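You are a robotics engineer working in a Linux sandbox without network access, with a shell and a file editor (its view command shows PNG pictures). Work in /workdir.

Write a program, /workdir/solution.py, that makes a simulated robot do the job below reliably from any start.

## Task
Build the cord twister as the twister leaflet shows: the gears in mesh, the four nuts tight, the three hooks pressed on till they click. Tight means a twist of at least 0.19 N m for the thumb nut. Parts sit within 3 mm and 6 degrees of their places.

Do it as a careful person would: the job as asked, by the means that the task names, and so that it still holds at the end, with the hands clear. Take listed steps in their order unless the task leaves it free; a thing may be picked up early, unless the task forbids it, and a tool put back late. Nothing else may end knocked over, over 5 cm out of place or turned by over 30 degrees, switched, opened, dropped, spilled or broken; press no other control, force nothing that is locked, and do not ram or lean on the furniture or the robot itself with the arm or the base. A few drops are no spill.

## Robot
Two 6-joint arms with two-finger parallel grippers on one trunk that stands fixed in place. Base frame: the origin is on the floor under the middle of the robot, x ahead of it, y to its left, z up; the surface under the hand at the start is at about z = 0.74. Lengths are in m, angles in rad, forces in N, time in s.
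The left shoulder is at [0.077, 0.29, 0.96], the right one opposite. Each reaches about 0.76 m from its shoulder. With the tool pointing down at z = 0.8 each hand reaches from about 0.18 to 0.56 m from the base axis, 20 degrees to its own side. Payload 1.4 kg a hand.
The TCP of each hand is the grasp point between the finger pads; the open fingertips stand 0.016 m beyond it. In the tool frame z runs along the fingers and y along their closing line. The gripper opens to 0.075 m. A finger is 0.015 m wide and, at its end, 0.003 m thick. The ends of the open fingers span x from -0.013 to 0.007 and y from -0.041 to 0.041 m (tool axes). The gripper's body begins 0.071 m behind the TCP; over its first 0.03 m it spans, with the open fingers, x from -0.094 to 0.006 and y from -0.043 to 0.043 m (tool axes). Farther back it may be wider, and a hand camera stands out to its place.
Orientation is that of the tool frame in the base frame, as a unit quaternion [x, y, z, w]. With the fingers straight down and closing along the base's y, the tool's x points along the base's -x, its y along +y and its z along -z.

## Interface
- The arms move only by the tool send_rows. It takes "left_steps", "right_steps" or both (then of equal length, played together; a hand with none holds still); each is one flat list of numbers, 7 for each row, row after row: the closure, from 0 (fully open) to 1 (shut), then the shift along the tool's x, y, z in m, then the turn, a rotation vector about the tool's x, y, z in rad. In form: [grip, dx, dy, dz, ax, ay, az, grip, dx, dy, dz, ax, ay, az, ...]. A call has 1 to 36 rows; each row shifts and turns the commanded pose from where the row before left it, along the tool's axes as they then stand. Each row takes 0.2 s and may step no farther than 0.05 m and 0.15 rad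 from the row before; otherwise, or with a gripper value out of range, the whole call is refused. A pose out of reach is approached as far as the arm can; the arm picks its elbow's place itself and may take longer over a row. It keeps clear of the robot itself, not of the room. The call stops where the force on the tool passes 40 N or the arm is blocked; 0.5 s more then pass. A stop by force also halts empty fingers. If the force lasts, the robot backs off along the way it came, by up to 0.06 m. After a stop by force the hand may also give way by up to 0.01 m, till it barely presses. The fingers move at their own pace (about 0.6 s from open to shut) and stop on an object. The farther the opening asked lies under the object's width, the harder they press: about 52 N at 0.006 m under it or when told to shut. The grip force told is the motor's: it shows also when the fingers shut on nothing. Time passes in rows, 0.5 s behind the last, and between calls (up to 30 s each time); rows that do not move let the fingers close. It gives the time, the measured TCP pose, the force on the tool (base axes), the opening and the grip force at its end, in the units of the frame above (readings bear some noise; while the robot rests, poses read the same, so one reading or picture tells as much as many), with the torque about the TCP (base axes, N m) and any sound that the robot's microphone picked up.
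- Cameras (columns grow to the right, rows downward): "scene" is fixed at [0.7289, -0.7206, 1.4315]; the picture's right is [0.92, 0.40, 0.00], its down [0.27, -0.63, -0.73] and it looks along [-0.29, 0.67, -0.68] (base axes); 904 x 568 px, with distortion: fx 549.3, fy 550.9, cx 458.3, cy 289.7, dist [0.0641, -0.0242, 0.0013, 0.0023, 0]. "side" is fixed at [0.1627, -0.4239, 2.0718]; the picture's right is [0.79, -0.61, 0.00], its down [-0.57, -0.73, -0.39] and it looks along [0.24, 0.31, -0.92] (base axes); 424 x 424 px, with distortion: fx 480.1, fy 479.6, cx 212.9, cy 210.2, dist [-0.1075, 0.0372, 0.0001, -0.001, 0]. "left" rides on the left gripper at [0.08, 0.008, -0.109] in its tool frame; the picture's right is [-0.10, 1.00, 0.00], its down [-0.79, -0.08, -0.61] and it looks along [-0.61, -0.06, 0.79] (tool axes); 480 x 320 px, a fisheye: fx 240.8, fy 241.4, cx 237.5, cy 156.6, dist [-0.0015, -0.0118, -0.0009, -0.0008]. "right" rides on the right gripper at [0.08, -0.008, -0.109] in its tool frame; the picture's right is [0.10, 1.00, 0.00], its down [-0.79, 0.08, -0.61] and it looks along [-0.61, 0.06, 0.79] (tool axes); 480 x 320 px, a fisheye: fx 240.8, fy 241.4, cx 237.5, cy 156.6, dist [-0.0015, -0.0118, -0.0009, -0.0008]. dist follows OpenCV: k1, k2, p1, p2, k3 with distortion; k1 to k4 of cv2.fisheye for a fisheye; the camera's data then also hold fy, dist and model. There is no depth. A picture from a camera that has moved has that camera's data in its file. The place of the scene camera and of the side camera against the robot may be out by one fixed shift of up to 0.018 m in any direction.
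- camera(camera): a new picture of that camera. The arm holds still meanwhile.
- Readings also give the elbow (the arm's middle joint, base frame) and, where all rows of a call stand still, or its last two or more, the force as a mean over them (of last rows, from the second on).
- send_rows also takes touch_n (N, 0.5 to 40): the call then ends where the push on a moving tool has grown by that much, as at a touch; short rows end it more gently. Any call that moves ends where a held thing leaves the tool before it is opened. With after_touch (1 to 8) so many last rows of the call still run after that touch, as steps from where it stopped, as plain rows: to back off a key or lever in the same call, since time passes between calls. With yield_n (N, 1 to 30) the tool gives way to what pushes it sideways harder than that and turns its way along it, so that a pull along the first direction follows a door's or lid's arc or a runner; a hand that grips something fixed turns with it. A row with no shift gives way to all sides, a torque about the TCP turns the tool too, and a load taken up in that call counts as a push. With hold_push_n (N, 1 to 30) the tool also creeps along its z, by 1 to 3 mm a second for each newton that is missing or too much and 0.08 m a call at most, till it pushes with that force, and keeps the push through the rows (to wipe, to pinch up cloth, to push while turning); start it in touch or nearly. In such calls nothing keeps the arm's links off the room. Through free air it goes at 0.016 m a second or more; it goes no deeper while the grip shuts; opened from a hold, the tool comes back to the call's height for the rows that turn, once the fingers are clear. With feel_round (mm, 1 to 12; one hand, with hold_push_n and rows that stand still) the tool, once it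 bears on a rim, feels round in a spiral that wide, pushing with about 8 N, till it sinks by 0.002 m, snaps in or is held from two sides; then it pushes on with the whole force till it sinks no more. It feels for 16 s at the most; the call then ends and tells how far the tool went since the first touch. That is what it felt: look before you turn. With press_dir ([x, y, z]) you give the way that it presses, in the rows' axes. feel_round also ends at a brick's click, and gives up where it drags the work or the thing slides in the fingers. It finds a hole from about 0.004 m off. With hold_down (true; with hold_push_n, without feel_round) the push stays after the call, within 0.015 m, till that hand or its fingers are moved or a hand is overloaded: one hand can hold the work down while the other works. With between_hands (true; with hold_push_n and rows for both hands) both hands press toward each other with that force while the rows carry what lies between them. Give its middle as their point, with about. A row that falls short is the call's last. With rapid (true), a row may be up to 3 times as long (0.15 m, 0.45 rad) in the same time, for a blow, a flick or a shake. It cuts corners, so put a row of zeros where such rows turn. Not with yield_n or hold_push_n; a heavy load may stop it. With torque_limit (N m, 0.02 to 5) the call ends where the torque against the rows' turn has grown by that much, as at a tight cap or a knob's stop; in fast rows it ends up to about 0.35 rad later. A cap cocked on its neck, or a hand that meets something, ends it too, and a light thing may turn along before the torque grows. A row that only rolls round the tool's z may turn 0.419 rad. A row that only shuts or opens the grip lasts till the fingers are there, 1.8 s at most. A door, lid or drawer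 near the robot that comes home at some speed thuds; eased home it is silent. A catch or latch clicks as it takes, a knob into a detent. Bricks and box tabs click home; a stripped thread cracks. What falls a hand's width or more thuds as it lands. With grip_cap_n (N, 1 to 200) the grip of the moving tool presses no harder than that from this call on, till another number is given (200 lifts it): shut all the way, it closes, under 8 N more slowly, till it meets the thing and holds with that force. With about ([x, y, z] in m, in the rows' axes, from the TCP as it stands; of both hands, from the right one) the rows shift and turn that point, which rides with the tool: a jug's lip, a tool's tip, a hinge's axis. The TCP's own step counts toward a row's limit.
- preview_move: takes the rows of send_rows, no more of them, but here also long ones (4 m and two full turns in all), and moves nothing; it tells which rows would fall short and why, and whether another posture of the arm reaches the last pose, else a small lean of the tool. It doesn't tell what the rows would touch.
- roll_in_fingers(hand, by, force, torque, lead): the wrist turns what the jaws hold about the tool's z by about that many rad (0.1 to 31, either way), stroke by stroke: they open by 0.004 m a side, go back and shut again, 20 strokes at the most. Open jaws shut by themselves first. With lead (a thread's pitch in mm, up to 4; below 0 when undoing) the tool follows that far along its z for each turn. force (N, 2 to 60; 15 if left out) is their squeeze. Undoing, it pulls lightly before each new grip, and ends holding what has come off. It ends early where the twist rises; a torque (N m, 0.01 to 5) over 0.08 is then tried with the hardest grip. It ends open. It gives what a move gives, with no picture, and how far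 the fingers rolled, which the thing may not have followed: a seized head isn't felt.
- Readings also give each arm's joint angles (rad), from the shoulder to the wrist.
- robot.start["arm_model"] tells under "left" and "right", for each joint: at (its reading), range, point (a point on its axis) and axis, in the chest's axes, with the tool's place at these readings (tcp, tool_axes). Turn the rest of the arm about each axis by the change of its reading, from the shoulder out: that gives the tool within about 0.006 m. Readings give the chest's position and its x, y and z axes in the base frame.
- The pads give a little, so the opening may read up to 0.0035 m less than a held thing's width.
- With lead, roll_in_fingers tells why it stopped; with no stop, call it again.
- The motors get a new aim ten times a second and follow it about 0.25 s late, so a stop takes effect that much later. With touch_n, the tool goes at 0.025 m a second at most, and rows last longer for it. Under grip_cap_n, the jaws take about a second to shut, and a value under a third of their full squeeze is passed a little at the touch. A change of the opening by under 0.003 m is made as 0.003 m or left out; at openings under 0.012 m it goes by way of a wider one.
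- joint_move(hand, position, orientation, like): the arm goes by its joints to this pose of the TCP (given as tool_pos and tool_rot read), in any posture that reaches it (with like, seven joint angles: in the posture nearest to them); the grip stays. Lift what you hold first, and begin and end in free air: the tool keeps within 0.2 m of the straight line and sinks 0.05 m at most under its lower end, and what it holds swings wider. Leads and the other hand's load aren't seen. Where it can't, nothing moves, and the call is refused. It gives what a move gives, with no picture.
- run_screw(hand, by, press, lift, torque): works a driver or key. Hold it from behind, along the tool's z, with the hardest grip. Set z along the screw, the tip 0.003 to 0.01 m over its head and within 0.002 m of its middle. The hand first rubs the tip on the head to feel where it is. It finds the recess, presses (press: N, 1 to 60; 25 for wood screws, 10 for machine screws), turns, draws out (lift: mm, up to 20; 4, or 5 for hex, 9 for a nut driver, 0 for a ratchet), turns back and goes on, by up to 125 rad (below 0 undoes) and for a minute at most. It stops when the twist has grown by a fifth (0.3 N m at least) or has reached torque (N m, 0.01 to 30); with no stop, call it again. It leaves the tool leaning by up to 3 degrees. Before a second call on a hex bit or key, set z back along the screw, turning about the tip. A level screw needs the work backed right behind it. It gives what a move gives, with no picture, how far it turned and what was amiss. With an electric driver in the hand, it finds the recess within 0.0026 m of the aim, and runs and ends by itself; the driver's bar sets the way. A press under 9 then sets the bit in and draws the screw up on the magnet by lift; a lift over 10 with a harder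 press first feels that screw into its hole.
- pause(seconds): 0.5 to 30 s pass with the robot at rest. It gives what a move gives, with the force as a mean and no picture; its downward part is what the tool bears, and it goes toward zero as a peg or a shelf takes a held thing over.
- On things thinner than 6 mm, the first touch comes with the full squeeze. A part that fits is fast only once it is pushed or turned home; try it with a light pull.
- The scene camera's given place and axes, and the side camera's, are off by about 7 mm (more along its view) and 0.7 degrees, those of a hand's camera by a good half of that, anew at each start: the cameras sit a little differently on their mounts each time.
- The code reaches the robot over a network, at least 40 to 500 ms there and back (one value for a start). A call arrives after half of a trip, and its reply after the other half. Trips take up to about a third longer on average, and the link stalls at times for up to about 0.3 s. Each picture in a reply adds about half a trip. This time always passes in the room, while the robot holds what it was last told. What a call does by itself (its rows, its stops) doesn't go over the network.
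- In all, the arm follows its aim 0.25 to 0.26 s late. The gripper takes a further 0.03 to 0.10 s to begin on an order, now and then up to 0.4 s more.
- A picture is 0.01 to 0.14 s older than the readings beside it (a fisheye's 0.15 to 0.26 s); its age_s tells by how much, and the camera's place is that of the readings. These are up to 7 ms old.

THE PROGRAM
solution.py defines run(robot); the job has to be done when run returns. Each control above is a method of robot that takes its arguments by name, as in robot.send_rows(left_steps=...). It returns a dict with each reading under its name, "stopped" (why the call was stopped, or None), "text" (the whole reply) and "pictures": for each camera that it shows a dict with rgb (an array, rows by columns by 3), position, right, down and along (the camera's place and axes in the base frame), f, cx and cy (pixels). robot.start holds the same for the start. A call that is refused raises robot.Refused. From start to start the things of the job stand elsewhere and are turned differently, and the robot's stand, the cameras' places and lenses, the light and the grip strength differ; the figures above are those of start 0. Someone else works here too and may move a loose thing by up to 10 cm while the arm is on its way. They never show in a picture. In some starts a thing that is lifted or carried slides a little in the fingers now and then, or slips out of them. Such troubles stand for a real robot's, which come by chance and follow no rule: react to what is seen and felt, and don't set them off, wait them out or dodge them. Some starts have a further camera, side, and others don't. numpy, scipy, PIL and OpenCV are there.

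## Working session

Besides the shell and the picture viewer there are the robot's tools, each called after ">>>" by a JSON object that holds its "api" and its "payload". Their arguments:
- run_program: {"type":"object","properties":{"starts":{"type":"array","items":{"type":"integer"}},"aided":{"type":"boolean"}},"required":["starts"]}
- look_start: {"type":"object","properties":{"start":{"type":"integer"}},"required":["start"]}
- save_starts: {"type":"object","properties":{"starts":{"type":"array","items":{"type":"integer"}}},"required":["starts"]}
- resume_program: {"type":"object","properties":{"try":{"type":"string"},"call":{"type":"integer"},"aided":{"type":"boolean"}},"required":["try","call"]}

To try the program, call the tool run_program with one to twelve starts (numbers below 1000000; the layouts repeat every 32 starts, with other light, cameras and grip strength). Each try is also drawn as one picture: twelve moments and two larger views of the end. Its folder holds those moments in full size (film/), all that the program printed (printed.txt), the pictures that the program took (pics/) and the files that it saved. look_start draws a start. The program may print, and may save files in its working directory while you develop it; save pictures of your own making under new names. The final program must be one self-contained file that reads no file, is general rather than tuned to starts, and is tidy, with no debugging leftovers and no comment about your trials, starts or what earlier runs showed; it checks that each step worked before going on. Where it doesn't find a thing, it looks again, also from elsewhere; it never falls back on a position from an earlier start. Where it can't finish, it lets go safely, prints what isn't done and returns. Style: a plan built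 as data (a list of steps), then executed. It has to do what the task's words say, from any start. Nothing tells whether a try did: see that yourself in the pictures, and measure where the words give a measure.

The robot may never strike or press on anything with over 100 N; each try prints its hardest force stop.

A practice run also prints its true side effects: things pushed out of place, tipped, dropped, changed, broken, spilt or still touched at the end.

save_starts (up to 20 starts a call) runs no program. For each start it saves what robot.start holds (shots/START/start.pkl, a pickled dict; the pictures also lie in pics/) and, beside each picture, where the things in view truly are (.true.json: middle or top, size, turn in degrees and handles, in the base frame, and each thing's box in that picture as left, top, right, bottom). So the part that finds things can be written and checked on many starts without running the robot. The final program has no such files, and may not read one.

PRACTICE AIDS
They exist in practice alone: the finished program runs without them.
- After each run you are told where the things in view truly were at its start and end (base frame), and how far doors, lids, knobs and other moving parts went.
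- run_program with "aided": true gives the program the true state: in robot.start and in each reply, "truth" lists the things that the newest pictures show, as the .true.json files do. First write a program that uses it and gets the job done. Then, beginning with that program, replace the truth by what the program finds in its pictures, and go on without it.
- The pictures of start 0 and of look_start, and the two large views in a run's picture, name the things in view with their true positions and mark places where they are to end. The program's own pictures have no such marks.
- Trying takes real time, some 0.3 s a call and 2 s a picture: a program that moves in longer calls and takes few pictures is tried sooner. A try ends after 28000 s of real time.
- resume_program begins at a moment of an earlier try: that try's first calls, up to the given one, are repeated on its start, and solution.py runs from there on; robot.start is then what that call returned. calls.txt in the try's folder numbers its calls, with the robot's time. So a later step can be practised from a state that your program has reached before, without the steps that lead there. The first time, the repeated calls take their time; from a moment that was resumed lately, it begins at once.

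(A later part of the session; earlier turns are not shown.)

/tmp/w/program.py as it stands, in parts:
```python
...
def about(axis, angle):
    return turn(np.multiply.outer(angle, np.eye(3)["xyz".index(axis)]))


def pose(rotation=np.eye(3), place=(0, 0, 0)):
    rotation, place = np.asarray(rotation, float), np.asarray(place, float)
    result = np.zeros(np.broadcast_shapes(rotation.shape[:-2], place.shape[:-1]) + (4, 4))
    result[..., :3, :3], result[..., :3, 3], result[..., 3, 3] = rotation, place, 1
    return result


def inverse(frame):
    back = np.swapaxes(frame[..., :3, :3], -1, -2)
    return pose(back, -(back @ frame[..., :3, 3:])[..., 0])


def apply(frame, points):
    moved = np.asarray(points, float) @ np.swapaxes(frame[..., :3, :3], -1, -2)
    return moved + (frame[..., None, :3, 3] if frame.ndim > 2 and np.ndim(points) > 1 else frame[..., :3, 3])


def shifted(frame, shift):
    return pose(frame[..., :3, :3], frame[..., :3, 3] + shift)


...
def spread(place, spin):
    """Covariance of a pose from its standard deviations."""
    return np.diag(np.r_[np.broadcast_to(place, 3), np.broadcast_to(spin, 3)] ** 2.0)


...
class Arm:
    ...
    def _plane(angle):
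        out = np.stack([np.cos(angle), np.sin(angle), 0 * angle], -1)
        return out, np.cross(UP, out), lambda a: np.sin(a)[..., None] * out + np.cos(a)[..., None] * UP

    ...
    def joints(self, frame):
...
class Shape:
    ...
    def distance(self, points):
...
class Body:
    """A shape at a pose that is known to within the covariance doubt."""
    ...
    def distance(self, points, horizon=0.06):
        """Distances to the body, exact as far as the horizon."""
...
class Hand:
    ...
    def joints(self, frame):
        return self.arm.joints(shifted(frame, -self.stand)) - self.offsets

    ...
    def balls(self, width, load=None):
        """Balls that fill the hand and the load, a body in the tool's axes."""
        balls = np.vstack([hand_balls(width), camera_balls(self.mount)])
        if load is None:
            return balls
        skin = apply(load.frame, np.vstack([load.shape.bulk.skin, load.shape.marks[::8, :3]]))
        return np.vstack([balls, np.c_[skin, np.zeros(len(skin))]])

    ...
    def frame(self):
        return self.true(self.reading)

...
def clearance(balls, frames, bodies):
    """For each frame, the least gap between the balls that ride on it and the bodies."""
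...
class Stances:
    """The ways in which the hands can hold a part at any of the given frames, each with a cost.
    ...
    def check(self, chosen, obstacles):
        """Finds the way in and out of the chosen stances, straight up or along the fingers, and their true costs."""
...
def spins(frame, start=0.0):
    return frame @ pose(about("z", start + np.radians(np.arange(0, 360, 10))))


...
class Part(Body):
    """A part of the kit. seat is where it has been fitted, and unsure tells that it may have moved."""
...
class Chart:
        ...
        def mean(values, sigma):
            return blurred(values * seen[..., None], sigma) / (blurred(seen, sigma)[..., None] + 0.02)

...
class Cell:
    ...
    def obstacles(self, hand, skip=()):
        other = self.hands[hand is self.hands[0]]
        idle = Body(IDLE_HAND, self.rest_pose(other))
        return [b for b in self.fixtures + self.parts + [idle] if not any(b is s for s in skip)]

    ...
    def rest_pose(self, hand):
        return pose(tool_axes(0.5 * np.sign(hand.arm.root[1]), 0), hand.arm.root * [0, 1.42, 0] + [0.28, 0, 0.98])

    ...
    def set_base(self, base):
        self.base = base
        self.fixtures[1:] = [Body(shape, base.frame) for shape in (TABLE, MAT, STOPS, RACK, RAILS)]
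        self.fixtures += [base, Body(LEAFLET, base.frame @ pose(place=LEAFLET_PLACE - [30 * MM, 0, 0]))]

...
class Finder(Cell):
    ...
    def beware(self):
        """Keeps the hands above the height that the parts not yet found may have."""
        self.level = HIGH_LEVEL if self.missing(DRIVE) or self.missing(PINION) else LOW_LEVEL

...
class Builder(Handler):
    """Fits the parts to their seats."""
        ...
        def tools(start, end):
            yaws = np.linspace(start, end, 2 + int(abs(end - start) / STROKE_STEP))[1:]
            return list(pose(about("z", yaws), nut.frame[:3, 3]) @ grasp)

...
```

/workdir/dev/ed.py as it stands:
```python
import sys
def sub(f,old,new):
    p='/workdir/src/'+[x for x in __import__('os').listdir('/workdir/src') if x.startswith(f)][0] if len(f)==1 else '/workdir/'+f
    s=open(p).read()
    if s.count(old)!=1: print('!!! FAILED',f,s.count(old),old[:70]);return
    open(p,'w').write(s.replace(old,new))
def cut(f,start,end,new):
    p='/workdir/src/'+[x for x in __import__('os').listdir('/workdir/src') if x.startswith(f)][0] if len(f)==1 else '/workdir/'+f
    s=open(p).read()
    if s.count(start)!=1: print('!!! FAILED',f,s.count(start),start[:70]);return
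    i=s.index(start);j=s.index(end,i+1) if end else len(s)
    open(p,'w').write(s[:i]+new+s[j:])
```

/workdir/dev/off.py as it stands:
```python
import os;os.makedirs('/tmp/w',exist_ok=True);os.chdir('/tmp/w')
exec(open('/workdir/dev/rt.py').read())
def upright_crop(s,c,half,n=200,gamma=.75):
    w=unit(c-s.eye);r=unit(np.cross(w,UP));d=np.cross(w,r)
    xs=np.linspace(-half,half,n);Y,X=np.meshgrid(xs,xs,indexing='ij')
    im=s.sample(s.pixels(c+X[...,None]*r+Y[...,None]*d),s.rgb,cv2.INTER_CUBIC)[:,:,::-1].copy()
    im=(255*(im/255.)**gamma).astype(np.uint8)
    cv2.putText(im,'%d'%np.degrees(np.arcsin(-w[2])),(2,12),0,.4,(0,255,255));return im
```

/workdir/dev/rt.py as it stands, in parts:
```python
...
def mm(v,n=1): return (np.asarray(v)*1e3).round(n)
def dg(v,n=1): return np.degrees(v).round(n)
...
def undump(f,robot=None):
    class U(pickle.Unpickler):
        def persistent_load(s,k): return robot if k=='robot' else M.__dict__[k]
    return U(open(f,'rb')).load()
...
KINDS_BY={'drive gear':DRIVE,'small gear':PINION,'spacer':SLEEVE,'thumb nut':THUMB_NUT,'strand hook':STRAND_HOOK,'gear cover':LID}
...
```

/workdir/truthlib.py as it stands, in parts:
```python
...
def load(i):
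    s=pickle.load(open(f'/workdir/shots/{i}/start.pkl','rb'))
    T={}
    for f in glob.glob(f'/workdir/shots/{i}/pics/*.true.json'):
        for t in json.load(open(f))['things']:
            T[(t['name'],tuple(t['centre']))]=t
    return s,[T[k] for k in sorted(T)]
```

```bash
cd /workdir && mkdir -p bak/04 && cp src/*.py bak/04/ && awk '/^== checkpoint 13 /{p=1} p' runs/032_start5/log.txt | sed 's/  */ /g; s/\[ /[/g' | cut -c1-260 | head -30; echo; awk '/^== checkpoint 2 /{p=1} p' runs/032_start9/log.txt | sed 's/  */ /g; s/\[ /[/g' | cut -c1-300 | head -26
```

```text
== checkpoint 13 call 556 set nut 2 on real 1189 cpu 80
 PLAN thumb nut at [230. 130. 751.] spots 0 1.7s -> right cost 1.8 w 25 tilt 21>80 final True to [501. 53. 824.]
#557 t=1079.7 send_rows l 11 p=[275.6 421.2 980.6] F=[0.5, 0.0, -0.7] T=[0.0, -0.01, 0.01] w=38.8 g=0.1 
#558 t=1087.0 send_rows r 32 p=[223.5 143.9 796.7] F=[0.4, -0.8, 0.0] T=[-0.04, -0.02, 0.0] w=33.2 g=0.1 
#559 t=1088.0 joint_mov r 0 {'hand': 'right', 'position': [0.224, 0.144, 0.797], 'like': [1.168, 0.969, 0.0, 1.119, 1.152, 1.189, -1.936], 'orientation': [0.98, -0.028, -0.194, -0.027]} p=[223.6 143.8 797. ] F=[0.2, -0.2, -0.1] T=[0.02, 0.0, 0.03] w=33.2 g=0.2
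#560 t=1089.7 send_rows r 4 p=[219.9 142.1 798.7] F=[1.1, 1.4, -1.0] T=[-0.03, 0.03, 0.01] w=33.2 g=0.1 
#561 camera right
 track101 NUT sc 0.63 sh 1.00 moved [-2.9 1. 2.1]mm [1.2 7.6 0.6]deg sd [1.3 0.2 1.2] at [233.3 131.1 749.4]
#562 t=1092.5 send_rows r 7 p=[219.7 142.2 783.8] F=[0.7, 0.1, 0.2] T=[0.0, 0.01, 0.01] w=33.2 g=0.1 
#563 camera right
 track102 NUT sc 0.51 sh 1.00 moved [-1.3 -0.8 -2.3]mm [-0.1 0.5 0. ]deg sd [1. 0.2 0.7] at [232. 130.3 747.1]
#564 t=1094.4 send_rows r 6 p=[218.7 140.3 770.4] F=[0.0, -1.4, -0.2] T=[-0.02, -0.03, 0.01] w=33.2 g=0.1 right hand out of reach, approached as far as the arm can: row 3 (row 3: the arm would meet the robot's body; short by 0.004 m and 0.0 rad)
!!! set nut 2 on: the right hand was stopped: out of reach
#565 t=1096.9 send_rows r 8 p=[219. 143.9 802.1] F=[0.0, 0.6, -0.4] T=[0.0, 0.0, 0.02] w=33.2 g=0.1 
#566 t=1099.3 send_rows r 7 p=[217.5 168.5 849.3] F=[1.1, 0.4, 0.3] T=[-0.01, -0.03, -0.03] w=33.2 g=0.1 
#567 camera right
#568 t=1106.2 send_rows r 27 p=[286. -422.4 979.2] F=[1.2, -0.1, -0.1] T=[0.0, -0.05, -0.02] w=33.2 g=0.1 
#569 t=1109.6 send_rows l 13 p=[265.6 120.8 855.5] F=[-1.4, -0.3, -0.6] T=[0.02, -0.02, 0.02] w=38.8 g=0.0 
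#570 camera left
 IDENT ov[103, 104] thumb nut at [229. 131. 751.] asked [230. 130. 748.] sc 0.63 tilt 47.0 head -180.0 2.0s TRUE [-1. 2. -1.] tilt 47 yaw 61.0
 PLAN thumb nut at [230. 131. 751.] spots 0 1.4s -> right cost 1.8 w 25 tilt 20>75 final True to [501. 53. 824.]
#571 t=1116.9 send_rows l 11 p=[274.8 421.1 980.4] F=[0.0, 0.9, -0.2] T=[0.0, -0.01, 0.03] w=38.8 g=0.1 
#572 t=1124.2 send_rows r 32 p=[219.9 143.3 801.6] F=[0.8, 0.9, 0.3] T=[-0.02, -0.01, 0.01] w=33.2 g=0.0 
#573 camera right
 track105 NUT sc 0.67 sh 1.00 moved [0.2 -1.1 1.8]mm [0.9 4.5 0.6]deg sd [1.3 0.3 1.4] at [235.5 130.2 748.3]
#574 t=1127.1 send_rows r 7 p=[221. 143.4 782.2] F=[0.3, 0.2, 0.8] T=[0.03, 0.02, 0.01] w=33.2 g=0.0 
#575 camera right
 track106 NUT sc 0.47 sh 1.00 moved [-0.7 0.4 0.4]mm [0. 0.4 0.1]deg sd [1. 0.2 0.7] at [234.8 130.5 748.6]
#576 t=1128.9 send_rows r 6 p=[220.7 144.4 776.9] F=[1.3, 1.0, -0.4] T=[0.0, -0.03, -0.02] w=33.2 g=0.0 right hand out of reach, approached as far as the arm can: row 2 (row 2: the arm would meet the robot's body; short by 0.005 m and 0.0 rad)
!!! set nut 2 on: the right hand was stopped: out of reach

== checkpoint 2 call 157 set the drive gear in real 335 cpu 65
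 PLAN drive gear at [669. 214. 783.] spots 0 0.3s -> left cost 0.4 w 54 tilt 40>40 final True to [548. -38. 756.]
#158 t=323.4 send_rows l 10 p=[657.1 220.2 820.1] F=[-0.2, 0.4, 0.5] T=[-0.01, -0.01, -0.03] w=64.0 g=0.0 
#159 camera left
 track35 DRIVE_GEAR sc 0.66 sh 1.00 moved [1.2 0.2 -1.8]mm [0.5 0. 0.1]deg sd [1. 0.3 0.4] at [670.1 213.9 746.1]
#160 t=325.9 send_rows l 7 p=[658.7 219.4 796.6] F=[-1.8, 1.1, 1.0] T=[0.01, -0.01, 0.0] w=64.0 g=0.0 
#161 camera left
 track36 DRIVE_GEAR sc 0.63 sh 1.00 moved [0.2 -0. -0.3]mm [0. 0. 0.1]deg sd [0.8 0.2 0.3] at [670.2 213.9 745.8]
#162 t=328.1 send_rows l 6 p=[658.1 219.7 783.1] F=[0.2, -0.6, 0.4] T=[0.04, 0.0, 0.05] w=64.0 g=0.0 
#163 camera left
 track37 DRIVE_GEAR sc 0.58 sh 1.00 moved [0. 0.6 0.1]mm [-0.1 -0.1 0.1]deg sd [0.7 0.2 0.2] at [670.3 214.5 745.9]
#164 t=329.8 send_rows l 3 p=[658. 219. 780.7] F=[-1.4, -0.3, 0.3] T=[-0.02, 0.01, -0.01] w=64.0 g=0.1 
#165 t=331.0 send_rows l 3 p=[658.1 219.6 780. ] F=[1.1, -1.1, 0.0] T=[-0.04, 0.01, -0.01] w=64.0 g=0.1 
#166 t=333.1 send_rows l 3 {'grip_cap_n': 7} p=[659. 219.4 781.2] F=[-1.4, 1.2, -1.1] T=[-0.03, -0.02, 0.01] w=53.6 g=5.9 
#167 t=334.4 send_rows l 3 {'grip_cap_n': 200} p=[659. 219.6 781.3] F=[-0.9, 0.3, 0.6] T=[0.02, -0.01, 0.03] w=52.8 g=45.5 
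#168 t=336.7 send_rows l 8 p=[659.6 219.5 813.1] F=[0.5, 0.8, -0.5] T=[0.04, 0.01, -0.04] w=52.8 g=47.0 
#169 camera left
 INSPECT ov38 sc 0.55 sh 0.95 moved [1. -0. 0.6]mm [0.1 -0.2 -0.3]deg at [25.8 -0. 40.2] tilt 0.4 TRUE [-13. 7. 0.] tilt 1 yaw -180.0
#170 t=339.6 send_rows l 15 p=[632.1 129.5 893.2] F=[1.3, -1.2, -0.9] T=[-0.02, -0.01, -0.02] w=0.0 g=38.5 heard: thud | stopped in row 5 (left hand): the held thing left the tool; the commanded pose is now the measured one
!!! set the drive gear in: the left hand did not get to its place: stopped in row 5 (left hand): the held thing left the tool; the commanded pose is now the measured one
#171 t=341.1 send_rows l 2 p=[632.7 129.7 894.9] F=[-4.3, 1.5, -1.0] T=[-0.02, 0.02, 0.01] w=64.0 g=0.0 
#172 t=344.6 send_rows l 14 p=[573.2 148.7 829.8] F=[3.6, -0.3, 0.4] T=[0.02, -0.01, -0.01] w=64.0 g=0.1 
#173 t=349.5 send_rows l 20 p=[650. 154.7 893. ] F=[-2.6, -0.1, -0.8] T=[0.02, 0.0, 0.01] w=64.0 g=0.1 
#174 camera left
#175 t=352.9 send_rows l 12 p=[643.5 128.6 883.2] F=[1.3, -1.2, -0.1] T=[0.0, -0.01, -0.01] w=64.0 g=0.0 
#176 camera left
```

```bash
cd /workdir && awk '/^== checkpoint 13 /{p=1} p' runs/032_start8/log.txt | sed 's/  */ /g; s/\[ /[/g' | grep -v "^#.*camera" | grep "^ [A-Z]\|!!!\|held thing\|heard\|grip_cap" | cut -c1-210 | head -70
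```

```text
 PLAN thumb nut at [352. -52. 755.] spots 0 0.2s -> left cost 0.9 w 25 tilt 35>35 final True to [602. 56. 824.]
#1004 t=1525.2 send_rows l 3 {'grip_cap_n': 7} p=[350. -41.2 764.7] F=[0.4, -0.2, -0.1] T=[0.05, 0.01, 0.0] w=22.8 g=8.6 
#1005 t=1526.4 send_rows l 3 {'grip_cap_n': 200} p=[349.8 -41.4 764.7] F=[1.2, 0.6, -0.1] T=[-0.02, 0.02, 0.04] w=22.4 g=51.8 
 INSPECT ov129 sc 0.73 sh 0.68 moved [0.2 0.1 0.3]mm [-0.1 0.3 -0.2]deg at [6.9 0.1 18.7] tilt 1.2 TRUE [-3. 2. -2.] tilt 1 yaw 151.0
#1008 t=1531.5 send_rows l 14 p=[534.4 10.6 860.9] F=[-0.2, -0.2, -0.2] T=[0.01, 0.01, -0.03] w=0.0 g=41.9 heard: thud | stopped in row 7 (left hand): the held thing left the tool; the commanded pose is now the
!!! set nut 2 on: the left hand did not get to its place: stopped in row 7 (left hand): the held thing left the tool; the commanded pose is now the measured one
 IDENT ov[130, 131] thumb nut at [557. 4. 769.] asked [540. 6. 756.] sc 0.00 tilt 45.0 head -13.0 2.4s TRUE [-100. -7. -14.] tilt 180 yaw -59.0
 IDENT ov[132, 133] thumb nut at [459. -6. 748.] asked [462. -3. 756.] sc 0.77 tilt 5.0 head -64.0 1.8s TRUE [-2. 3. 7.] tilt 180 yaw -59.0
 PLAN thumb nut at [459. -6. 755.] spots 0 0.2s -> left cost 0.9 w 25 tilt 35>35 final True to [602. 56. 824.]
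#1039 t=1585.8 send_rows l 3 {'grip_cap_n': 7} p=[456.1 -1. 761.2] F=[-2.0, 1.7, 7.2] T=[-0.06, 0.07, -0.07] w=22.8 g=5.1 
#1040 t=1587.1 send_rows l 3 {'grip_cap_n': 200} p=[456.6 -0.7 761.1] F=[-2.4, 1.6, 9.7] T=[-0.03, 0.09, 0.01] w=22.0 g=52.4 
#1041 t=1589.0 send_rows l 8 p=[450.7 3.5 789.1] F=[1.3, -0.5, -1.4] T=[-0.01, -0.02, 0.02] w=0.0 g=39.6 stopped in row 7 (left hand): the held thing left the tool; the commanded pose is now the measured one
!!! set nut 2 on: the left hand was stopped: stopped in row 7 (left hand): the held thing left the tool; the commanded pose is now the measured one
 IDENT ov[137, 138] thumb nut at [452. 1. 749.] asked [453. -0. 756.] sc 0.76 tilt 1.0 head 79.0 2.0s TRUE [-4. 1. 6.] tilt 180 yaw -53.0
 PLAN thumb nut at [452. 1. 755.] spots 0 0.2s -> left cost 0.9 w 25 tilt 35>35 final True to [602. 56. 824.]
#1056 t=1612.5 send_rows l 3 {'grip_cap_n': 7} p=[448. 1.2 761.1] F=[-3.9, 1.2, 11.0] T=[-0.14, 0.02, -0.03] w=24.0 g=6.6 
#1057 t=1613.7 send_rows l 3 {'grip_cap_n': 200} p=[448.2 1. 761.1] F=[-3.1, 0.4, 9.6] T=[-0.02, 0.01, -0.05] w=23.2 g=50.1 
 INSPECT ov142 sc 0.47 sh 0.76 moved [0.3 0.1 0.5]mm [1.5 -0.5 1.9]deg at [11.4 0.1 20.3] tilt 1.4 TRUE [-3. -1. 4.] tilt 177 yaw -56.0
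 INSPECT ov143 sc 0.48 sh 0.76 moved [-0.1 0. 0.2]mm [-1. 0.1 -1.5]deg at [11.4 0.1 20.5] tilt 0.2 TRUE [-5. -1. 3.] tilt 178 yaw -76.0
 SIGHT [2.5 1.5 2.6]mm [-0. -0.2 -0.4]deg [0.4 0.1 0.4]
 LINED [-0.9 0.2 23.2]mm [0. 0.2 0.1]deg
 TAP thumb nut IN free [0.1 0.1 -0. ] [0.1 0. -0.2] end [-0.7 0.7 -9.1] tilt 35
 SLID True [-0.4 0.9 0.2]mm [0.2 0.4 -0.2]deg rest 6.2
 SIGHT [3.3 0.7 2.1]mm [0. -0.3 -0.3]deg [0.5 0.3 0.5]
 GAUGE ov144 thumb nut h -4.9 sc 0.15 TRUE [-3. 1. 0.] tilt 180 yaw -77.0
 SIGHT [1.6 -1.9 1. ]mm [-0.2 -0.1 -0.8]deg [0.1 0.1 0.3]
 GAUGE ov145 thumb nut h -5.7 sc 0.28 TRUE [-3. 1. 0.] tilt 180 yaw -77.0
 SIGHT [3.2 -1.5 2. ]mm [0.1 0.2 -0.7]deg [0.1 0.3 0.3]
 GAUGE ov146 thumb nut h -5.0 sc 0.28 TRUE [-3. 1. 0.] tilt 180 yaw -77.0
!!! set nut 2 on: the thumb nut is not in its place
 IDENT ov[147, 148] thumb nut at [603. 55. 826.] asked [602. 56. 825.] sc 0.72 tilt 179.0 head -29.0 2.9s TRUE [-4. 2. -1.] tilt 180 yaw -77.0
 SIGHT [0.7 0.2 0.5]mm [-0. -0. -0.1]deg [1. 0.3 1.2]
 GAUGE ov149 thumb nut h -5.3 sc 0.34 TRUE [-3. 1. 0.] tilt 180 yaw -77.0
 SIGHT [2.3 -0.4 2.5]mm [0.1 0.2 -0.7]deg [0.1 0.3 0.3]
 GAUGE ov150 thumb nut h -4.3 sc 0.29 TRUE [-3. 1. 0.] tilt 180 yaw -77.0
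 SIGHT [3. -0.6 2.2]mm [-0.2 -0. -0.5]deg [0.1 0.2 0.4]
 GAUGE ov151 thumb nut h -5.0 sc 0.30 TRUE [-3. 1. 0.] tilt 180 yaw -77.0
 PLAN thumb nut at [602. 56. 825.] spots 0 1.9s -> left cost 0.8 w 25 tilt 35>35 final True to [602. 56. 824.]
#1104 t=1706.0 send_rows l 3 {'grip_cap_n': 7} p=[600.7 59.5 831.8] F=[-2.6, 1.3, 3.6] T=[-0.01, -0.01, -0.01] w=22.8 g=6.5 
#1105 t=1707.3 send_rows l 3 {'grip_cap_n': 200} p=[600.6 59.1 831.6] F=[-2.7, 0.3, 4.5] T=[0.02, -0.03, 0.01] w=22.0 g=49.9 
 INSPECT ov155 sc 0.42 sh 0.77 moved [2.1 -0. 1.2]mm [4.5 -1. 6.3]deg at [11.5 -0. 21.2] tilt 0.4 TRUE [-7. -1. 3.] tilt 178 yaw -86.0
 INSPECT ov156 sc 0.38 sh 0.78 moved [0.2 0. 0. ]mm [-0.8 -0.1 -1.1]deg at [11.7 0. 21.2] tilt 0.1 TRUE [-6. 2. 5.] tilt 178 yaw -86.0
 SIGHT [2.3 -0.6 2.1]mm [0. -0.2 -0.5]deg [0.4 0.1 0.4]
 LINED [-1.1 0.2 24.9]mm [0.1 0.3 -0.1]deg
 TAP thumb nut IN free [-1.1 1. 0.4] [0.2 0.6 -0.1] end [0.5 -0.5 -7.9] tilt 34
 SLID True [1. -1. 1.8]mm [0.3 0.7 -0.1]deg rest 6.2
 SIGHT [3.3 -0.7 2.4]mm [0.2 -0.3 -0.3]deg [0.5 0.3 0.5]
 GAUGE ov157 thumb nut h -6.4 sc 0.29 TRUE [-4. 1. 0.] tilt 180 yaw -86.0
 SIGHT [2. -1.8 0.9]mm [-0.2 -0.1 -0.8]deg [0.1 0.1 0.2]
 GAUGE ov158 thumb nut h -5.9 sc 0.33 TRUE [-4. 1. 0.] tilt 180 yaw -86.0
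 SIGHT [-0. -0. 0.]mm [0. 0. -0.]deg [1.5 1.5 1.5]
 GAUGE ov159 thumb nut h -3.0 sc 0.16 TRUE [-4. 1. 0.] tilt 180 yaw -86.0
!!! set nut 2 on: the thumb nut is not in its place
 IDENT ov[160, 161] thumb nut at [602. 55. 826.] asked [602. 56. 825.] sc 0.74 tilt 178.0 head -18.0 2.8s TRUE [-4. 2. -1.] tilt 180 yaw -86.0
 SIGHT [1. 0.1 0.7]mm [-0. -0.1 -0.1]deg [1. 0.3 1.2]
 GAUGE ov162 thumb nut h -6.0 sc 0.40 TRUE [-4. 1. 0.] tilt 180 yaw -86.0
 SIGHT [2.2 -0.3 2.3]mm [0.1 0.1 -0.7]deg [0.1 0.3 0.3]
 GAUGE ov163 thumb nut h -4.9 sc 0.27 TRUE [-4. 1. 0.] tilt 180 yaw -86.0
 SIGHT [2. -2.1 0.7]mm [-0.2 -0.1 -0.7]deg [0.1 0.1 0.3]
 GAUGE ov164 thumb nut h -5.2 sc 0.29 TRUE [-4. 1. 0.] tilt 180 yaw -86.0
 PLAN thumb nut at [602. 56. 825.] spots 0 1.9s -> left cost 0.8 w 25 tilt 35>35 final True to [602. 56. 824.]
#1147 t=1792.6 send_rows l 3 {'grip_cap_n': 7} p=[599.7 59.2 831.2] F=[-2.1, 0.8, 7.3] T=[-0.07, 0.01, -0.07] w=22.6 g=7.9 
#1148 t=1793.8 send_rows l 3 {'grip_cap_n': 200} p=[600.1 59.2 831.3] F=[0.5, -0.8, 7.6] T=[0.03, 0.08, -0.01] w=22.0 g=50.7 
 INSPECT ov168 sc 0.38 sh 0.77 moved [1.8 0.1 1.1]mm [-3.5 -1.1 -5. ]deg at [11.3 0.1 21.2] tilt 0.7 TRUE [-7. -1. 4.] tilt 178 yaw -88.0
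 INSPECT ov169 sc 0.40 sh 0.77 moved [0.1 -0. 0.1]mm [1.1 -0.2 1.4]deg at [11.4 0.1 21.3] tilt 0.3 TRUE [-6. 1. 4.] tilt 177 yaw -88.0
 SIGHT [2.4 -0.2 2.2]mm [-0.1 -0.2 -0.4]deg [0.4 0.1 0.4]
 LINED [-0.6 0.6 25.8]mm [-0.2 0.1 0. ]deg
 TAP thumb nut IN free [0.1 0.2 -0.3] [-0. 0.2 0.1] end [1. -1.3 -7.8] tilt 34
 SLID True [0.5 -1. 1.6]mm [-0. 0.2 -0.1]deg rest 6.2
 SIGHT [3.2 -0.9 2.5]mm [0.2 -0.2 -0.3]deg [0.6 0.3 0.5]
```

```bash
cd /workdir && ls dev/ && cat truthlib.py && cat dev/t25.py | head -50; grep -l "plan_move" dev/*.py
```

```text
__pycache__
_all.py
basefits.pkl
chk.py
d0.py
e0.py
ed.py
h.py
lg.sh
lib.py
off.py
rt.py
t1.py
t10.py
t11.py
t12.py
t13.py
t14.py
t15.py
t16.py
t17.py
t18.py
t19.py
t2.py
t20.py
t21.py
t22.py
t23.py
t24.py
t25.py
t26.py
t27.py
t28.py
t29.py
t3.py
t30.py
t31.py
t32.py
t33.py
t34.py
t35.py
t36.py
t37.py
t4.py
t40.py
t41.py
t42.py
t43.py
t44.py
t5.py
t6.py
t7.py
t8.py
t9.py
v0.py
x1.py
xlib.py
import json,glob,pickle,numpy as np
def load(i):
    s=pickle.load(open(f'/workdir/shots/{i}/start.pkl','rb'))
    T={}
    for f in glob.glob(f'/workdir/shots/{i}/pics/*.true.json'):
        for t in json.load(open(f))['things']:
            T[(t['name'],tuple(t['centre']))]=t
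    return s,[T[k] for k in sorted(T)]
exec(open('/workdir/dev/t19.py').read().split("if __name__")[0])
def surface(shape,step=.0009):
    P=[]
    for x,y,lo,hi,r in shape.cylinders:
        for z in np.linspace(lo,hi,2+int((hi-lo)/step)): P.append(ring_marks(x,y,z,r,step)[:,:3])
        for z in(lo,hi):
            for q in np.arange(r-step,0,-step): P.append(ring_marks(x,y,z,q,step)[:,:3])
    return np.vstack(P)
def span(L):
    m=pad_contact(L);return np.where(m,L[...,1],1).min(-1),np.where(m,L[...,1],-1).max(-1),m
for i in map(int,sys.argv[1:]):
    cell=mock(i);o=[]
    cell.fixtures=cell.fixtures[:-1]
    for p in cell.parts:
        d=min(np.hypot(*(p.middle-h.arm.root)[:2]) for h in cell.hands)
        if d<.64 or p.kind in(LID,PINION,DRIVE): continue
        if p.kind is STRAND_HOOK:
            ms=[]
        c=apply(p.frame,[0,0,{THUMB_NUT:.010,STRAND_HOOK:.0085,SLEEVE:.024 if p.frame[2,2]>.9 else .0177}[p.kind]])
        P=apply(p.frame,surface(p.shape)).astype(np.float32)
        best=[]
        for h in cell.hands:
            s,t,r=grid(np.radians(np.arange(-40,41,8)),np.radians(np.arange(20,70,3)),np.radians(np.arange(-140,141,10)))
            A=tool_axes(heading(c-h.arm.root)+s,t)@about('z',r);T=pose(A,c-A@[0,0,.013]);m=h.margin(T)
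            ok=(m>.01)&(abs(A[:,2,1])<.75);A,s,t,r=A[ok],s[ok],t[ok],r[ok]
            if not len(A): continue
            for dz in(.010,.013,.016):
              for dx in(-.004,0,.004):
                T=pose(A,c-A@[dx,0,dz]);w={THUMB_NUT:.025,STRAND_HOOK:.019,SLEEVE:.017}[p.kind]
                g=clearance(h.balls(w+.005),T,cell.obstacles(h,[p]));k=np.flatnonzero((g>.0005)&(h.margin(T)>.01))
                for ch in np.array_split(k,1+len(k)//100):
                    if not len(ch): continue
                    L=apply(inverse(T[ch]),P).astype(np.float32);lo,hi,m=span(L);e=0
                    for sh in((.002,0,0),(-.002,0,0),(0,0,.002)):
                        a,b,_=span(L+np.float32(sh));e=np.maximum(e,((hi-lo)-(b-a))/.004)
                    for ax in'xz':
                        for sg in(1,-1):
                            cc=apply(inverse(T[ch]),c)[:,None]
                            a,b,_=span(((L-cc)@about(ax,sg*.1).T+cc).astype(np.float32));e=np.maximum(e,((hi-lo)-(b-a))/(hi-lo)/.1)
                    e=np.where(hi-lo>.012,e,9)
                    j=(e-20*np.minimum(g[ch],.004)).argmin();J=ch[j]
                    best.append((round(dg(np.arctan(e[j]))),h.side[0],'t',round(dg(t[J])),'r',round(dg(r[J])),'s',round(dg(s[J])),'b',round(dg(np.arcsin(abs(A[J,2,1])))),'dz',dz,'w',round((hi-lo)[j]*1e3),'g',round(g[J]*1e3,1)))
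        o.append(f'{p.kind.name[-4:]} d{d*100:.0f} z{c[2]*1e3:.0f} '+(' '.join(map(str,min(best))) if best else 'None'))
    print(i,' | '.join(o),flush=True)
dev/h.py
dev/t19.py
dev/x1.py
```

```bash
cd /workdir && cat dev/t19.py
```

```text
import time;t0=time.time()
exec(open('/workdir/dev/off.py').read());print('import',time.time()-t0)
import truthlib
print([(k.name,len(k.grasps)) for k in KINDS_BY.values()])
def mock(i):
    st,T=truthlib.load(i);cell=Cell(type('r',(),{'start':st}))
    cv=np.array([t for t in T if t['name']=='gear cover'][0]['centre'])
    cell.set_base(Body(BASE,pose(place=[cv[0]-.035,cv[1]+.224,PLATE_LEVEL])))
    for h in cell.hands: h.command=h.reading=cell.rest_pose(h)
    for t in T:
        k=KINDS_BY[t['name']];R=about('z',np.radians(t['yaw']+(90 if k is LID else 0)))@about('y',np.radians(t['tilt']))
        F=pose(R,np.array(t['centre'])-R@k.shape.middle)
        if t['tilt']>3: F=shifted(F,UP*(max(t['foot_top_z'][0],.74)-apply(F,k.shape.skin)[:,2].min()))
        cell.parts.append(Part(k,F,spread(.001,.01)))
    return cell
def goals(cell):
    B=cell.base.frame;at=lambda x,y,z:B@pose(place=np.array([x,y,z])*MM)
    G=[(DRIVE,at(0,0,12.2-34),[0])]+[(PINION,at(x,y,.5),[0]) for x,y in BUSHES[1:]]+[(SLEEVE,at(x,y,0),[0,.012]) for x,y in STUDS]+[(LID,at(0,0,35.5),[0])]
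    return G+[(THUMB_NUT,at(x,y,52),[0]) for x,y in STUDS]+[(STRAND_HOOK,at(x,y,41),[0]) for x,y in BUSHES[1:]]
def tilt(T): return int(round(np.degrees(np.arctan2(-T[2,0],-T[2,2]))))
if __name__=='__main__':
  for i in map(int,sys.argv[1:]):
    cell=mock(i);o=[];t0=time.time()
    for k,G,drops in goals(cell):
        p=min((p for p in cell.parts if p.kind is k and not p.fitted),key=lambda p:np.linalg.norm(p.middle-G[:3,3]))
        obs=lambda h:cell.obstacles(h,[p]);gs=[(shifted(G,UP*d),d*30) for d in drops]
        m=plan_move(cell.hands,p,gs,[],obs)
        if m is None or m.cost>4:
            b=cell.base.frame[:3,3];m=plan_move(cell.hands,p,gs,[np.array([b[0]-.16,.4 if b[1]>.1 else .2 if b[1]>.05 else .25,.748]),np.array([b[0]-.16,b[1]-.26,.748])],obs)
        o.append(k.name[:2]+(':NONE' if m is None else f':{m.hand.side[0]}{tilt(m.pick)}>{tilt(m.put)}{"" if m.final else "*"}({m.cost:.1f})'))
        p.frame=G;p.fitted=True
        if k is THUMB_NUT: p.frame=shifted(G,-.0125*UP)
    print(i,round(time.time()-t0),' '.join(o),flush=True)
```

```bash
cd /workdir && cat > dev/mock.py <<'EOF'
exec(open('/workdir/dev/off.py').read())
import truthlib
def mock(i):
    st,T=truthlib.load(i);cell=Builder(type('r',(),{'start':st}))
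    cv=np.array([t for t in T if t['name']=='gear cover'][0]['centre'])
    cell.set_base(Body(BASE,pose(place=[cv[0]-.035,cv[1]+.224,PLATE_LEVEL])))
    cell.fixtures[-1]=Body(LEAFLET,cell.base.frame@pose(place=LEAFLET_PLACE))
    for h in cell.hands: h.command=h.reading=cell.rest_pose(h)
    for t in T:
        k=KINDS_BY[t['name']];R=about('z',np.radians(t['yaw']+(90 if k is LID else 0)))@about('y',np.radians(t['tilt']))
        F=pose(R,np.array(t['centre'])-R@k.shape.middle)
        if t['tilt']>3: F=shifted(F,UP*(max(t['foot_top_z'][0],.74)-apply(F,k.shape.skin)[:,2].min()))
        cell.parts.append(Part(k,F,spread(.001,.01)))
    cell.beware()
    return cell
def tilt(T): return int(round(np.degrees(np.arctan2(-T[2,0],-T[2,2]))))
def local(cell,p): return mm(apply(inverse(cell.base.frame),p.middle),0)[:2].astype(int).tolist()
def pickable(cell,p):
    axes=p.frame[:3,:3];level=np.arctan2(-axes[2,1],-axes[2,0]) if abs(axes[2,2])<.99 else 0.
    try: s=Stances(cell.hands,p.kind,spins(p.frame,level),p.kind.grasps,p.kind.widths)
    except Exception as e: return None
    c=s.cost+p.kind.flaws[s.grasp];o=np.argsort(c)
    for ch in np.array_split(o,1+len(o)//200):
        if len(ch): s.check(ch,lambda h:cell.obstacles(h,[p]))
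        c=np.where(s.checked,s.cost+p.kind.flaws[s.grasp],np.inf)
        if np.isfinite(c).any(): return round(c.min(),1),tilt(s.tools[c.argmin()])
    return None
EOF
cat > dev/t45.py <<'EOF'
exec(open('/workdir/dev/mock.py').read())
for i in map(int,sys.argv[1:]):
    cell=mock(i);o=[]
    for p in cell.parts:
        r=pickable(cell,p)
        if r is None or r[0]>3: o.append(f'{p.kind.name[-4:]}{local(cell,p)} t{round(dg(np.arccos(p.frame[2,2])))} d{min(np.hypot(*(p.middle-h.arm.root)[:2]) for h in cell.hands)*100:.0f} {r}')
    print(i,mm(cell.base.frame[:2,3],0).astype(int).tolist(),' | '.join(o),flush=True)
EOF
(python dev/t45.py $(seq 0 15) > /tmp/a.txt &  python dev/t45.py $(seq 16 31) > /tmp/b.txt; wait); cat /tmp/a.txt /tmp/b.txt | sed 's/np.float64//g'
```

```text
0 [537, -33] hook[-185, 229] t90 d31 None | hook[-174, 322] t87 d30 None | hook[-19, 225] t90 d47 None
1 [587, 67] hook[55, 323] t87 d59 None | hook[106, 175] t90 d64 None |  nut[122, -38] t0 d70 None
2 [537, 167] hook[-148, -33] t90 d37 None | hook[-123, 221] t90 d36 None | hook[56, 335] t90 d57 None
3 [587, 117] acer[-221, 21] t90 d35 None | hook[-183, 205] t90 d34 None | hook[-144, 35] t90 d41 None | hook[-51, 231] t90 d48 None |  nut[88, -129] t0 d68 None |  nut[108, -43] t0 d67 None
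4 [587, 117] hook[19, 277] t90 d55 None | hook[175, 251] t90 d71 None
5 [437, 117] hook[-163, 279] t90 d23 None | hook[-153, 238] t90 d23 None
6 [537, 117] hook[-166, 240] t90 d32 None | hook[-49, 117] t90 d43 None | hook[90, 260] t90 d57 None
7 [487, 117] hook[-205, 133] t88 d23 None | hook[-197, 192] t90 d23 None
8 [537, 117] hook[-76, 220] t90 d40 None
9 [537, -33] hook[-113, 227] t90 d38 None | hook[-6, 300] t90 d47 None
10 [537, 17] hook[2, 245] t90 d48 None | hook[55, 281] t90 d53 None | hook[68, 210] t90 d55 None
11 [587, 117] hook[-195, 129] t90 d34 None | hook[38, 270] t90 d57 None |  nut[120, -111] t0 d71 None
12 [487, 17] hook[-129, 298] t90 d30 None | hook[-20, 220] t90 d41 None |  nut[141, -205] t90 d58 None
13 [537, 117] hook[-160, 329] t88 d35 None |  nut[124, -209] t0 d64 None
14 [537, 67] hook[154, 226] t90 d63 None
15 [587, 117] hook[123, 177] t90 d65 None | hook[137, 53] t88 d68 None
16 [487, 167]  nut[122, -215] t0 d60 None
17 [537, 17] hook[-200, 249] t87 d28 None | hook[167, 205] t90 d65 None
18 [487, 17] hook[-163, 7] t90 d38 None | hook[-155, 115] t90 d32 None | hook[79, 134] t90 d53 None
19 [587, 117] hook[124, 24] t90 d67 None
20 [537, 67] 
21 [587, 117] acer[-220, -220] t90 d36 None | acer[-220, 37] t90 d34 None | hook[-4, 106] t90 d53 None | hook[116, 239] t90 d65 None |  nut[127, 3] t0 d68 None
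22 [487, 17] hook[32, 207] t90 d47 None | hook[89, 233] t90 d52 None
23 [487, 117] hook[22, 219] t90 d45 None | hook[50, 310] t90 d49 None
24 [587, 67] hook[-203, 121] t87 d34 None | hook[125, 213] t90 d65 None | hook[130, 37] t88 d69 None
25 [537, 67] hook[196, 262] t90 d67 None
26 [637, 117] hook[-55, 134] t90 d52 None
27 [587, 17] acer[149, -64] t90 d72 None | hook[-154, 246] t90 d37 None | hook[115, 184] t90 d65 None | hook[127, 46] t54 d70 None |  nut[127, -230] t0 d66 None
28 [587, 117] hook[98, -54] t90 d67 None | hook[107, 264] t90 d64 None | hook[115, 312] t90 d65 None
29 [487, 67] hook[-89, 132] t90 d35 None | hook[27, 132] t90 d47 None
30 [637, 67] acer[119, -51] t0 d75 None | hook[-68, 323] t87 d52 None | hook[-1, 124] t90 d59 None
31 [537, 67] acer[-221, -131] t90 d35 None | hook[-185, 291] t90 d30 None
```

```bash
cd /workdir && cat > /tmp/t.py <<'EOF'
exec(open('/workdir/dev/mock.py').read())
cell=mock(2);st,T=truthlib.load(2)
for t in T:
    if 'hook' in t['name']: print(t)
for p in cell.parts:
    if p.kind is STRAND_HOOK:
        print(apply(p.frame,p.shape.skin)[:,2].min(),p.middle,p.shape.middle)
        axes=p.frame[:3,:3];level=np.arctan2(-axes[2,1],-axes[2,0])
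        s=Stances(cell.hands,p.kind,spins(p.frame,level),p.kind.grasps,p.kind.widths);print(len(s.cost))
EOF
python /tmp/t.py 2>&1 | cut -c1-400
```

```text
{'name': 'strand hook', 'centre': [0.389, 0.134, 0.756], 'size': [0.019, 0.018, 0.042], 'yaw': -145.0, 'tilt': 90, 'foot_top_z': [0.744, 0.769], 'box': [124, 87, 144, 110]}
{'name': 'strand hook', 'centre': [0.414, 0.388, 0.756], 'size': [0.019, 0.018, 0.042], 'yaw': -8.0, 'tilt': 90, 'foot_top_z': [0.745, 0.767], 'box': [276, 98, 302, 111]}
{'name': 'strand hook', 'centre': [0.593, 0.502, 0.748], 'size': [0.019, 0.018, 0.042], 'yaw': 90.0, 'tilt': 90, 'foot_top_z': [0.737, 0.759]}
0.744 [0.389  0.134  0.7523] [-0.    0.    0.02]
197
0.745 [0.414  0.388  0.7533] [-0.    0.    0.02]
113
0.74 [0.593  0.502  0.7483] [-0.    0.    0.02]
31
```

```bash
cd /workdir && python - <<'EOF'
exec(open('dev/ed.py').read())
sub('dev/mock.py',"""        if t['tilt']>3: F=shifted(F,UP*(max(t['foot_top_z'][0],.74)-apply(F,k.shape.skin)[:,2].min()))
        cell.parts.append(Part(k,F,spread(.001,.01)))""","""        p=Part(k,F,spread(.001,.01))
        if t['tilt']>3:
            low=apply(F,k.shape.skin)[:,2].min();lv=min((TABLE_LEVEL,MAT_LEVEL,.786),key=lambda v:abs(v-low))
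            if abs(lv-low)<.0045: p.frame=shifted(F,UP*(lv-low))
        cell.parts.append(p)""")
EOF
(python dev/t45.py $(seq 0 15) > /tmp/a.txt &  python dev/t45.py $(seq 16 31) > /tmp/b.txt; wait); cat /tmp/a.txt /tmp/b.txt | sed 's/np.float64//g'
```

```text
0 [537, -33] hook[-174, 322] t87 d30 None
1 [587, 67] hook[55, 323] t87 d59 None | hook[106, 175] t90 d64 None |  nut[122, -38] t0 d70 None
2 [537, 167] hook[56, 335] t90 d57 None
3 [587, 117] acer[-221, 21] t90 d35 None |  nut[88, -129] t0 d68 None |  nut[108, -43] t0 d67 None
4 [587, 117] hook[175, 251] t90 d71 None
5 [437, 117] 
6 [537, 117] 
7 [487, 117] hook[-205, 133] t88 d23 None
8 [537, 117] 
9 [537, -33] 
10 [537, 17] hook[68, 210] t90 d55 None
11 [587, 117]  nut[120, -111] t0 d71 None
12 [487, 17]  nut[141, -205] t90 d58 None
13 [537, 117] hook[-160, 329] t88 d35 None |  nut[124, -209] t0 d64 None
14 [537, 67] hook[154, 226] t90 d63 None
15 [587, 117] hook[123, 177] t90 d65 None | hook[137, 53] t88 d68 None
16 [487, 167]  nut[122, -215] t0 d60 None
17 [537, 17] hook[-200, 249] t87 d28 None | hook[167, 205] t90 d65 None
18 [487, 17] hook[79, 134] t90 d53 None
19 [587, 117] hook[124, 24] t90 d67 None
20 [537, 67] 
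21 [587, 117] acer[-220, -220] t90 d36 None | acer[-220, 37] t90 d34 None | hook[-4, 106] t90 d53 None | hook[116, 239] t90 d65 None |  nut[127, 3] t0 d68 None
22 [487, 17] hook[32, 207] t90 d47 None
23 [487, 117] 
24 [587, 67] hook[-203, 121] t87 d34 None | hook[125, 213] t90 d65 None | hook[130, 37] t88 d69 None
25 [537, 67] hook[196, 262] t90 d67 None
26 [637, 117] 
27 [587, 17] acer[149, -64] t90 d72 None | hook[115, 184] t90 d65 None | hook[127, 46] t54 d70 None |  nut[127, -230] t0 d66 None
28 [587, 117] hook[98, -54] t90 d67 None | hook[107, 264] t90 d64 None | hook[115, 312] t90 d65 None
29 [487, 67] 
30 [637, 67] acer[119, -51] t0 d75 None | hook[-68, 323] t87 d52 None | hook[-1, 124] t90 d59 None
31 [537, 67] acer[-221, -131] t90 d35 None
```

```bash
cd /workdir && cat > /tmp/t.py <<'EOF'
exec(open('/workdir/dev/mock.py').read())
for i,xy in ((31,(-221,-131)),(0,(-174,322)),(2,(56,335)),(7,(-205,133)),(13,(-160,329)),(17,(-200,249)),(22,(32,207)),(18,(79,134)),(30,(-1,124)),(14,(154,226))):
    cell=mock(i);st,T=truthlib.load(i)
    p=min(cell.parts,key=lambda p:np.linalg.norm(np.array(local(cell,p))-xy));t=T[cell.parts.index(p)]
    axes=p.frame[:3,:3];level=np.arctan2(-axes[2,1],-axes[2,0])
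    s=Stances(cell.hands,p.kind,spins(p.frame,level),p.kind.grasps,p.kind.widths)
    out=[]
    for b in cell.obstacles(cell.hands[0],[p]):
        g=np.array([clearance(cell.hands[h].balls(w+SPARE_GAP),T_[None],[b])[0] for h,w,T_ in list(zip(s.hand,s.widths,s.tools))[::max(1,len(s.hand)//60)]])
        if len(g) and (g<.0015).mean()>.2: out.append(([k for k,v in M.__dict__.items() if v is b.shape][0],round((g<.0015).mean(),2),mm(g.max())))
    print(i,t['centre'],t['yaw'],t['tilt'],'low',mm(apply(p.frame,p.shape.skin)[:,2].min()),len(s.cost),out)
EOF
python /tmp/t.py 2>&1 | sed 's/np.float64//g' | cut -c1-300
```

```text
31 [0.316, -0.064, 0.748] 85.0 90 low 740.0 199 [('TABLE', (0.3), (3.9)), ('MAT', (1.0), (0.8))]
0 [0.363, 0.289, 0.75] 6.0 87 low 740.0 130 [('TABLE', (0.22), (5.2)), ('MAT', (1.0), (-0.3))]
2 [0.593, 0.502, 0.748] 90.0 90 low 740.0 31 [('TABLE', (0.52), (2.0)), ('MAT', (0.97), (2.3)), ('RACK', (0.23), (50.0))]
7 [0.282, 0.25, 0.75] 128.0 88 low 740.0 150 [('MAT', (1.0), (-0.6))]
13 [0.377, 0.446, 0.75] -18.0 88 low 740.0 126 [('MAT', (1.0), (-0.4))]
17 [0.337, 0.266, 0.75] 85.0 87 low 740.0 269 [('MAT', (1.0), (-0.3))]
22 [0.519, 0.224, 0.756] 94.0 90 low 748.0 204 [('MAT', (0.25), (4.7)), ('RACK', (1.0), (-1.3))]
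18 [0.566, 0.151, 0.756] -40.0 90 low 748.0 52 [('MAT', (0.23), (3.8)), ('RACK', (1.0), (0.3))]
30 [0.636, 0.191, 0.756] -52.0 90 low 748.0 23 [('RACK', (1.0), (-3.0)), ('SMALL_GEAR', (0.35), (31.8)), ('SMALL_GEAR', (1.0), (-0.8))]
14 [0.691, 0.293, 0.749] -153.0 90 low 740.0 11 [('RACK', (1.0), (-10.5)), ('LEAFLET', (0.45), (7.3))]
```

```bash
cd /workdir && cat > /tmp/t.py <<'EOF'
exec(open('/workdir/dev/mock.py').read())
b=undump('/workdir/runs/032_start5/cp_13.pkl');h=b.hands[1]
R=Rotation.from_quat([0.98,-0.028,-0.194,-0.027]).as_matrix()
for p in ([.2187,.1403,.7704],[.2207,.1444,.7769]):
    T=pose(R,p);B=h.balls(.033);P=apply(T,B[:,:3]);g=b.fixtures[0].distance(P)-B[:,3];k=g.argmin()
    print(mm(g[k]),mm(B[k]),mm(P[k]),dg(h.arm.joints(T)))
    q=h.arm.joints(T);out,side,lean=h.arm._plane(q[0]);e=h.arm.root+h.arm.stand_off*out+h.arm.upper*lean(q[1]);w=e+h.arm.fore*lean(q[1]+q[2]-h.arm.crook);print(mm(e),mm(w))
EOF
python /tmp/t.py; grep -h "robot's body\|out of reach" runs/03[012]_*/log.txt | sed 's/F=.*g=[0-9.]*//; s/t=[0-9.]* send_rows//' | cut -c1-210 | head -20
```

```text
2.0 [-68.4  28.4 -61.   11.9] [176.8 111.2 851.6] [  67.2   56.4   68.6   60.4   22.  -110.5]
[ 152.8  -78.7 1106.1] [ 243.8  138.1 1014.4]
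4.0 [-68.4  28.4 -61.   11.9] [178.8 115.3 858.1] [  67.2   57.    66.    62.5   22.  -110.6]
[ 153.5  -77.4 1103.9] [ 245.8  142.2 1020.9]
#564  r 6  p=[218.7 140.3 770.4]  right hand out of reach, approached as far as the arm can: row 3 (row 3: the arm would meet the robot's body; short by 0.004 m and 0.0 rad)
!!! set nut 2 on: the right hand was stopped: out of reach
#576  r 6  p=[220.7 144.4 776.9]  right hand out of reach, approached as far as the arm can: row 2 (row 2: the arm would meet the robot's body; short by 0.005 m and 0.0 rad)
!!! set nut 2 on: the right hand was stopped: out of reach
#586  r 7  p=[218.3 143.1 792.3]  right hand out of reach, approached as far as the arm can: row 3 (row 3: the arm would meet the robot's body; short by 0.006 m and 0.0 rad)
!!! set nut 2 on: the right hand was stopped: out of reach
#596  r 7  p=[219.4 141.1 791.7]  right hand out of reach, approached as far as the arm can: row 3 (row 3: the arm would meet the robot's body; short by 0.006 m and 0.0 rad)
!!! set nut 2 on: the right hand was stopped: out of reach
#608  r 7  p=[220.  142.5 791.5]  right hand out of reach, approached as far as the arm can: row 3 (row 3: the arm would meet the robot's body; short by 0.006 m and 0.0 rad)
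!!! set nut 2 on: the right hand was stopped: out of reach
#618  r 7  p=[219.6 140.5 790.2]  right hand out of reach, approached as far as the arm can: row 4 (row 4: the arm would meet the robot's body; short by 0.005 m and 0.0 rad)
!!! set nut 2 on: the right hand was stopped: out of reach
```

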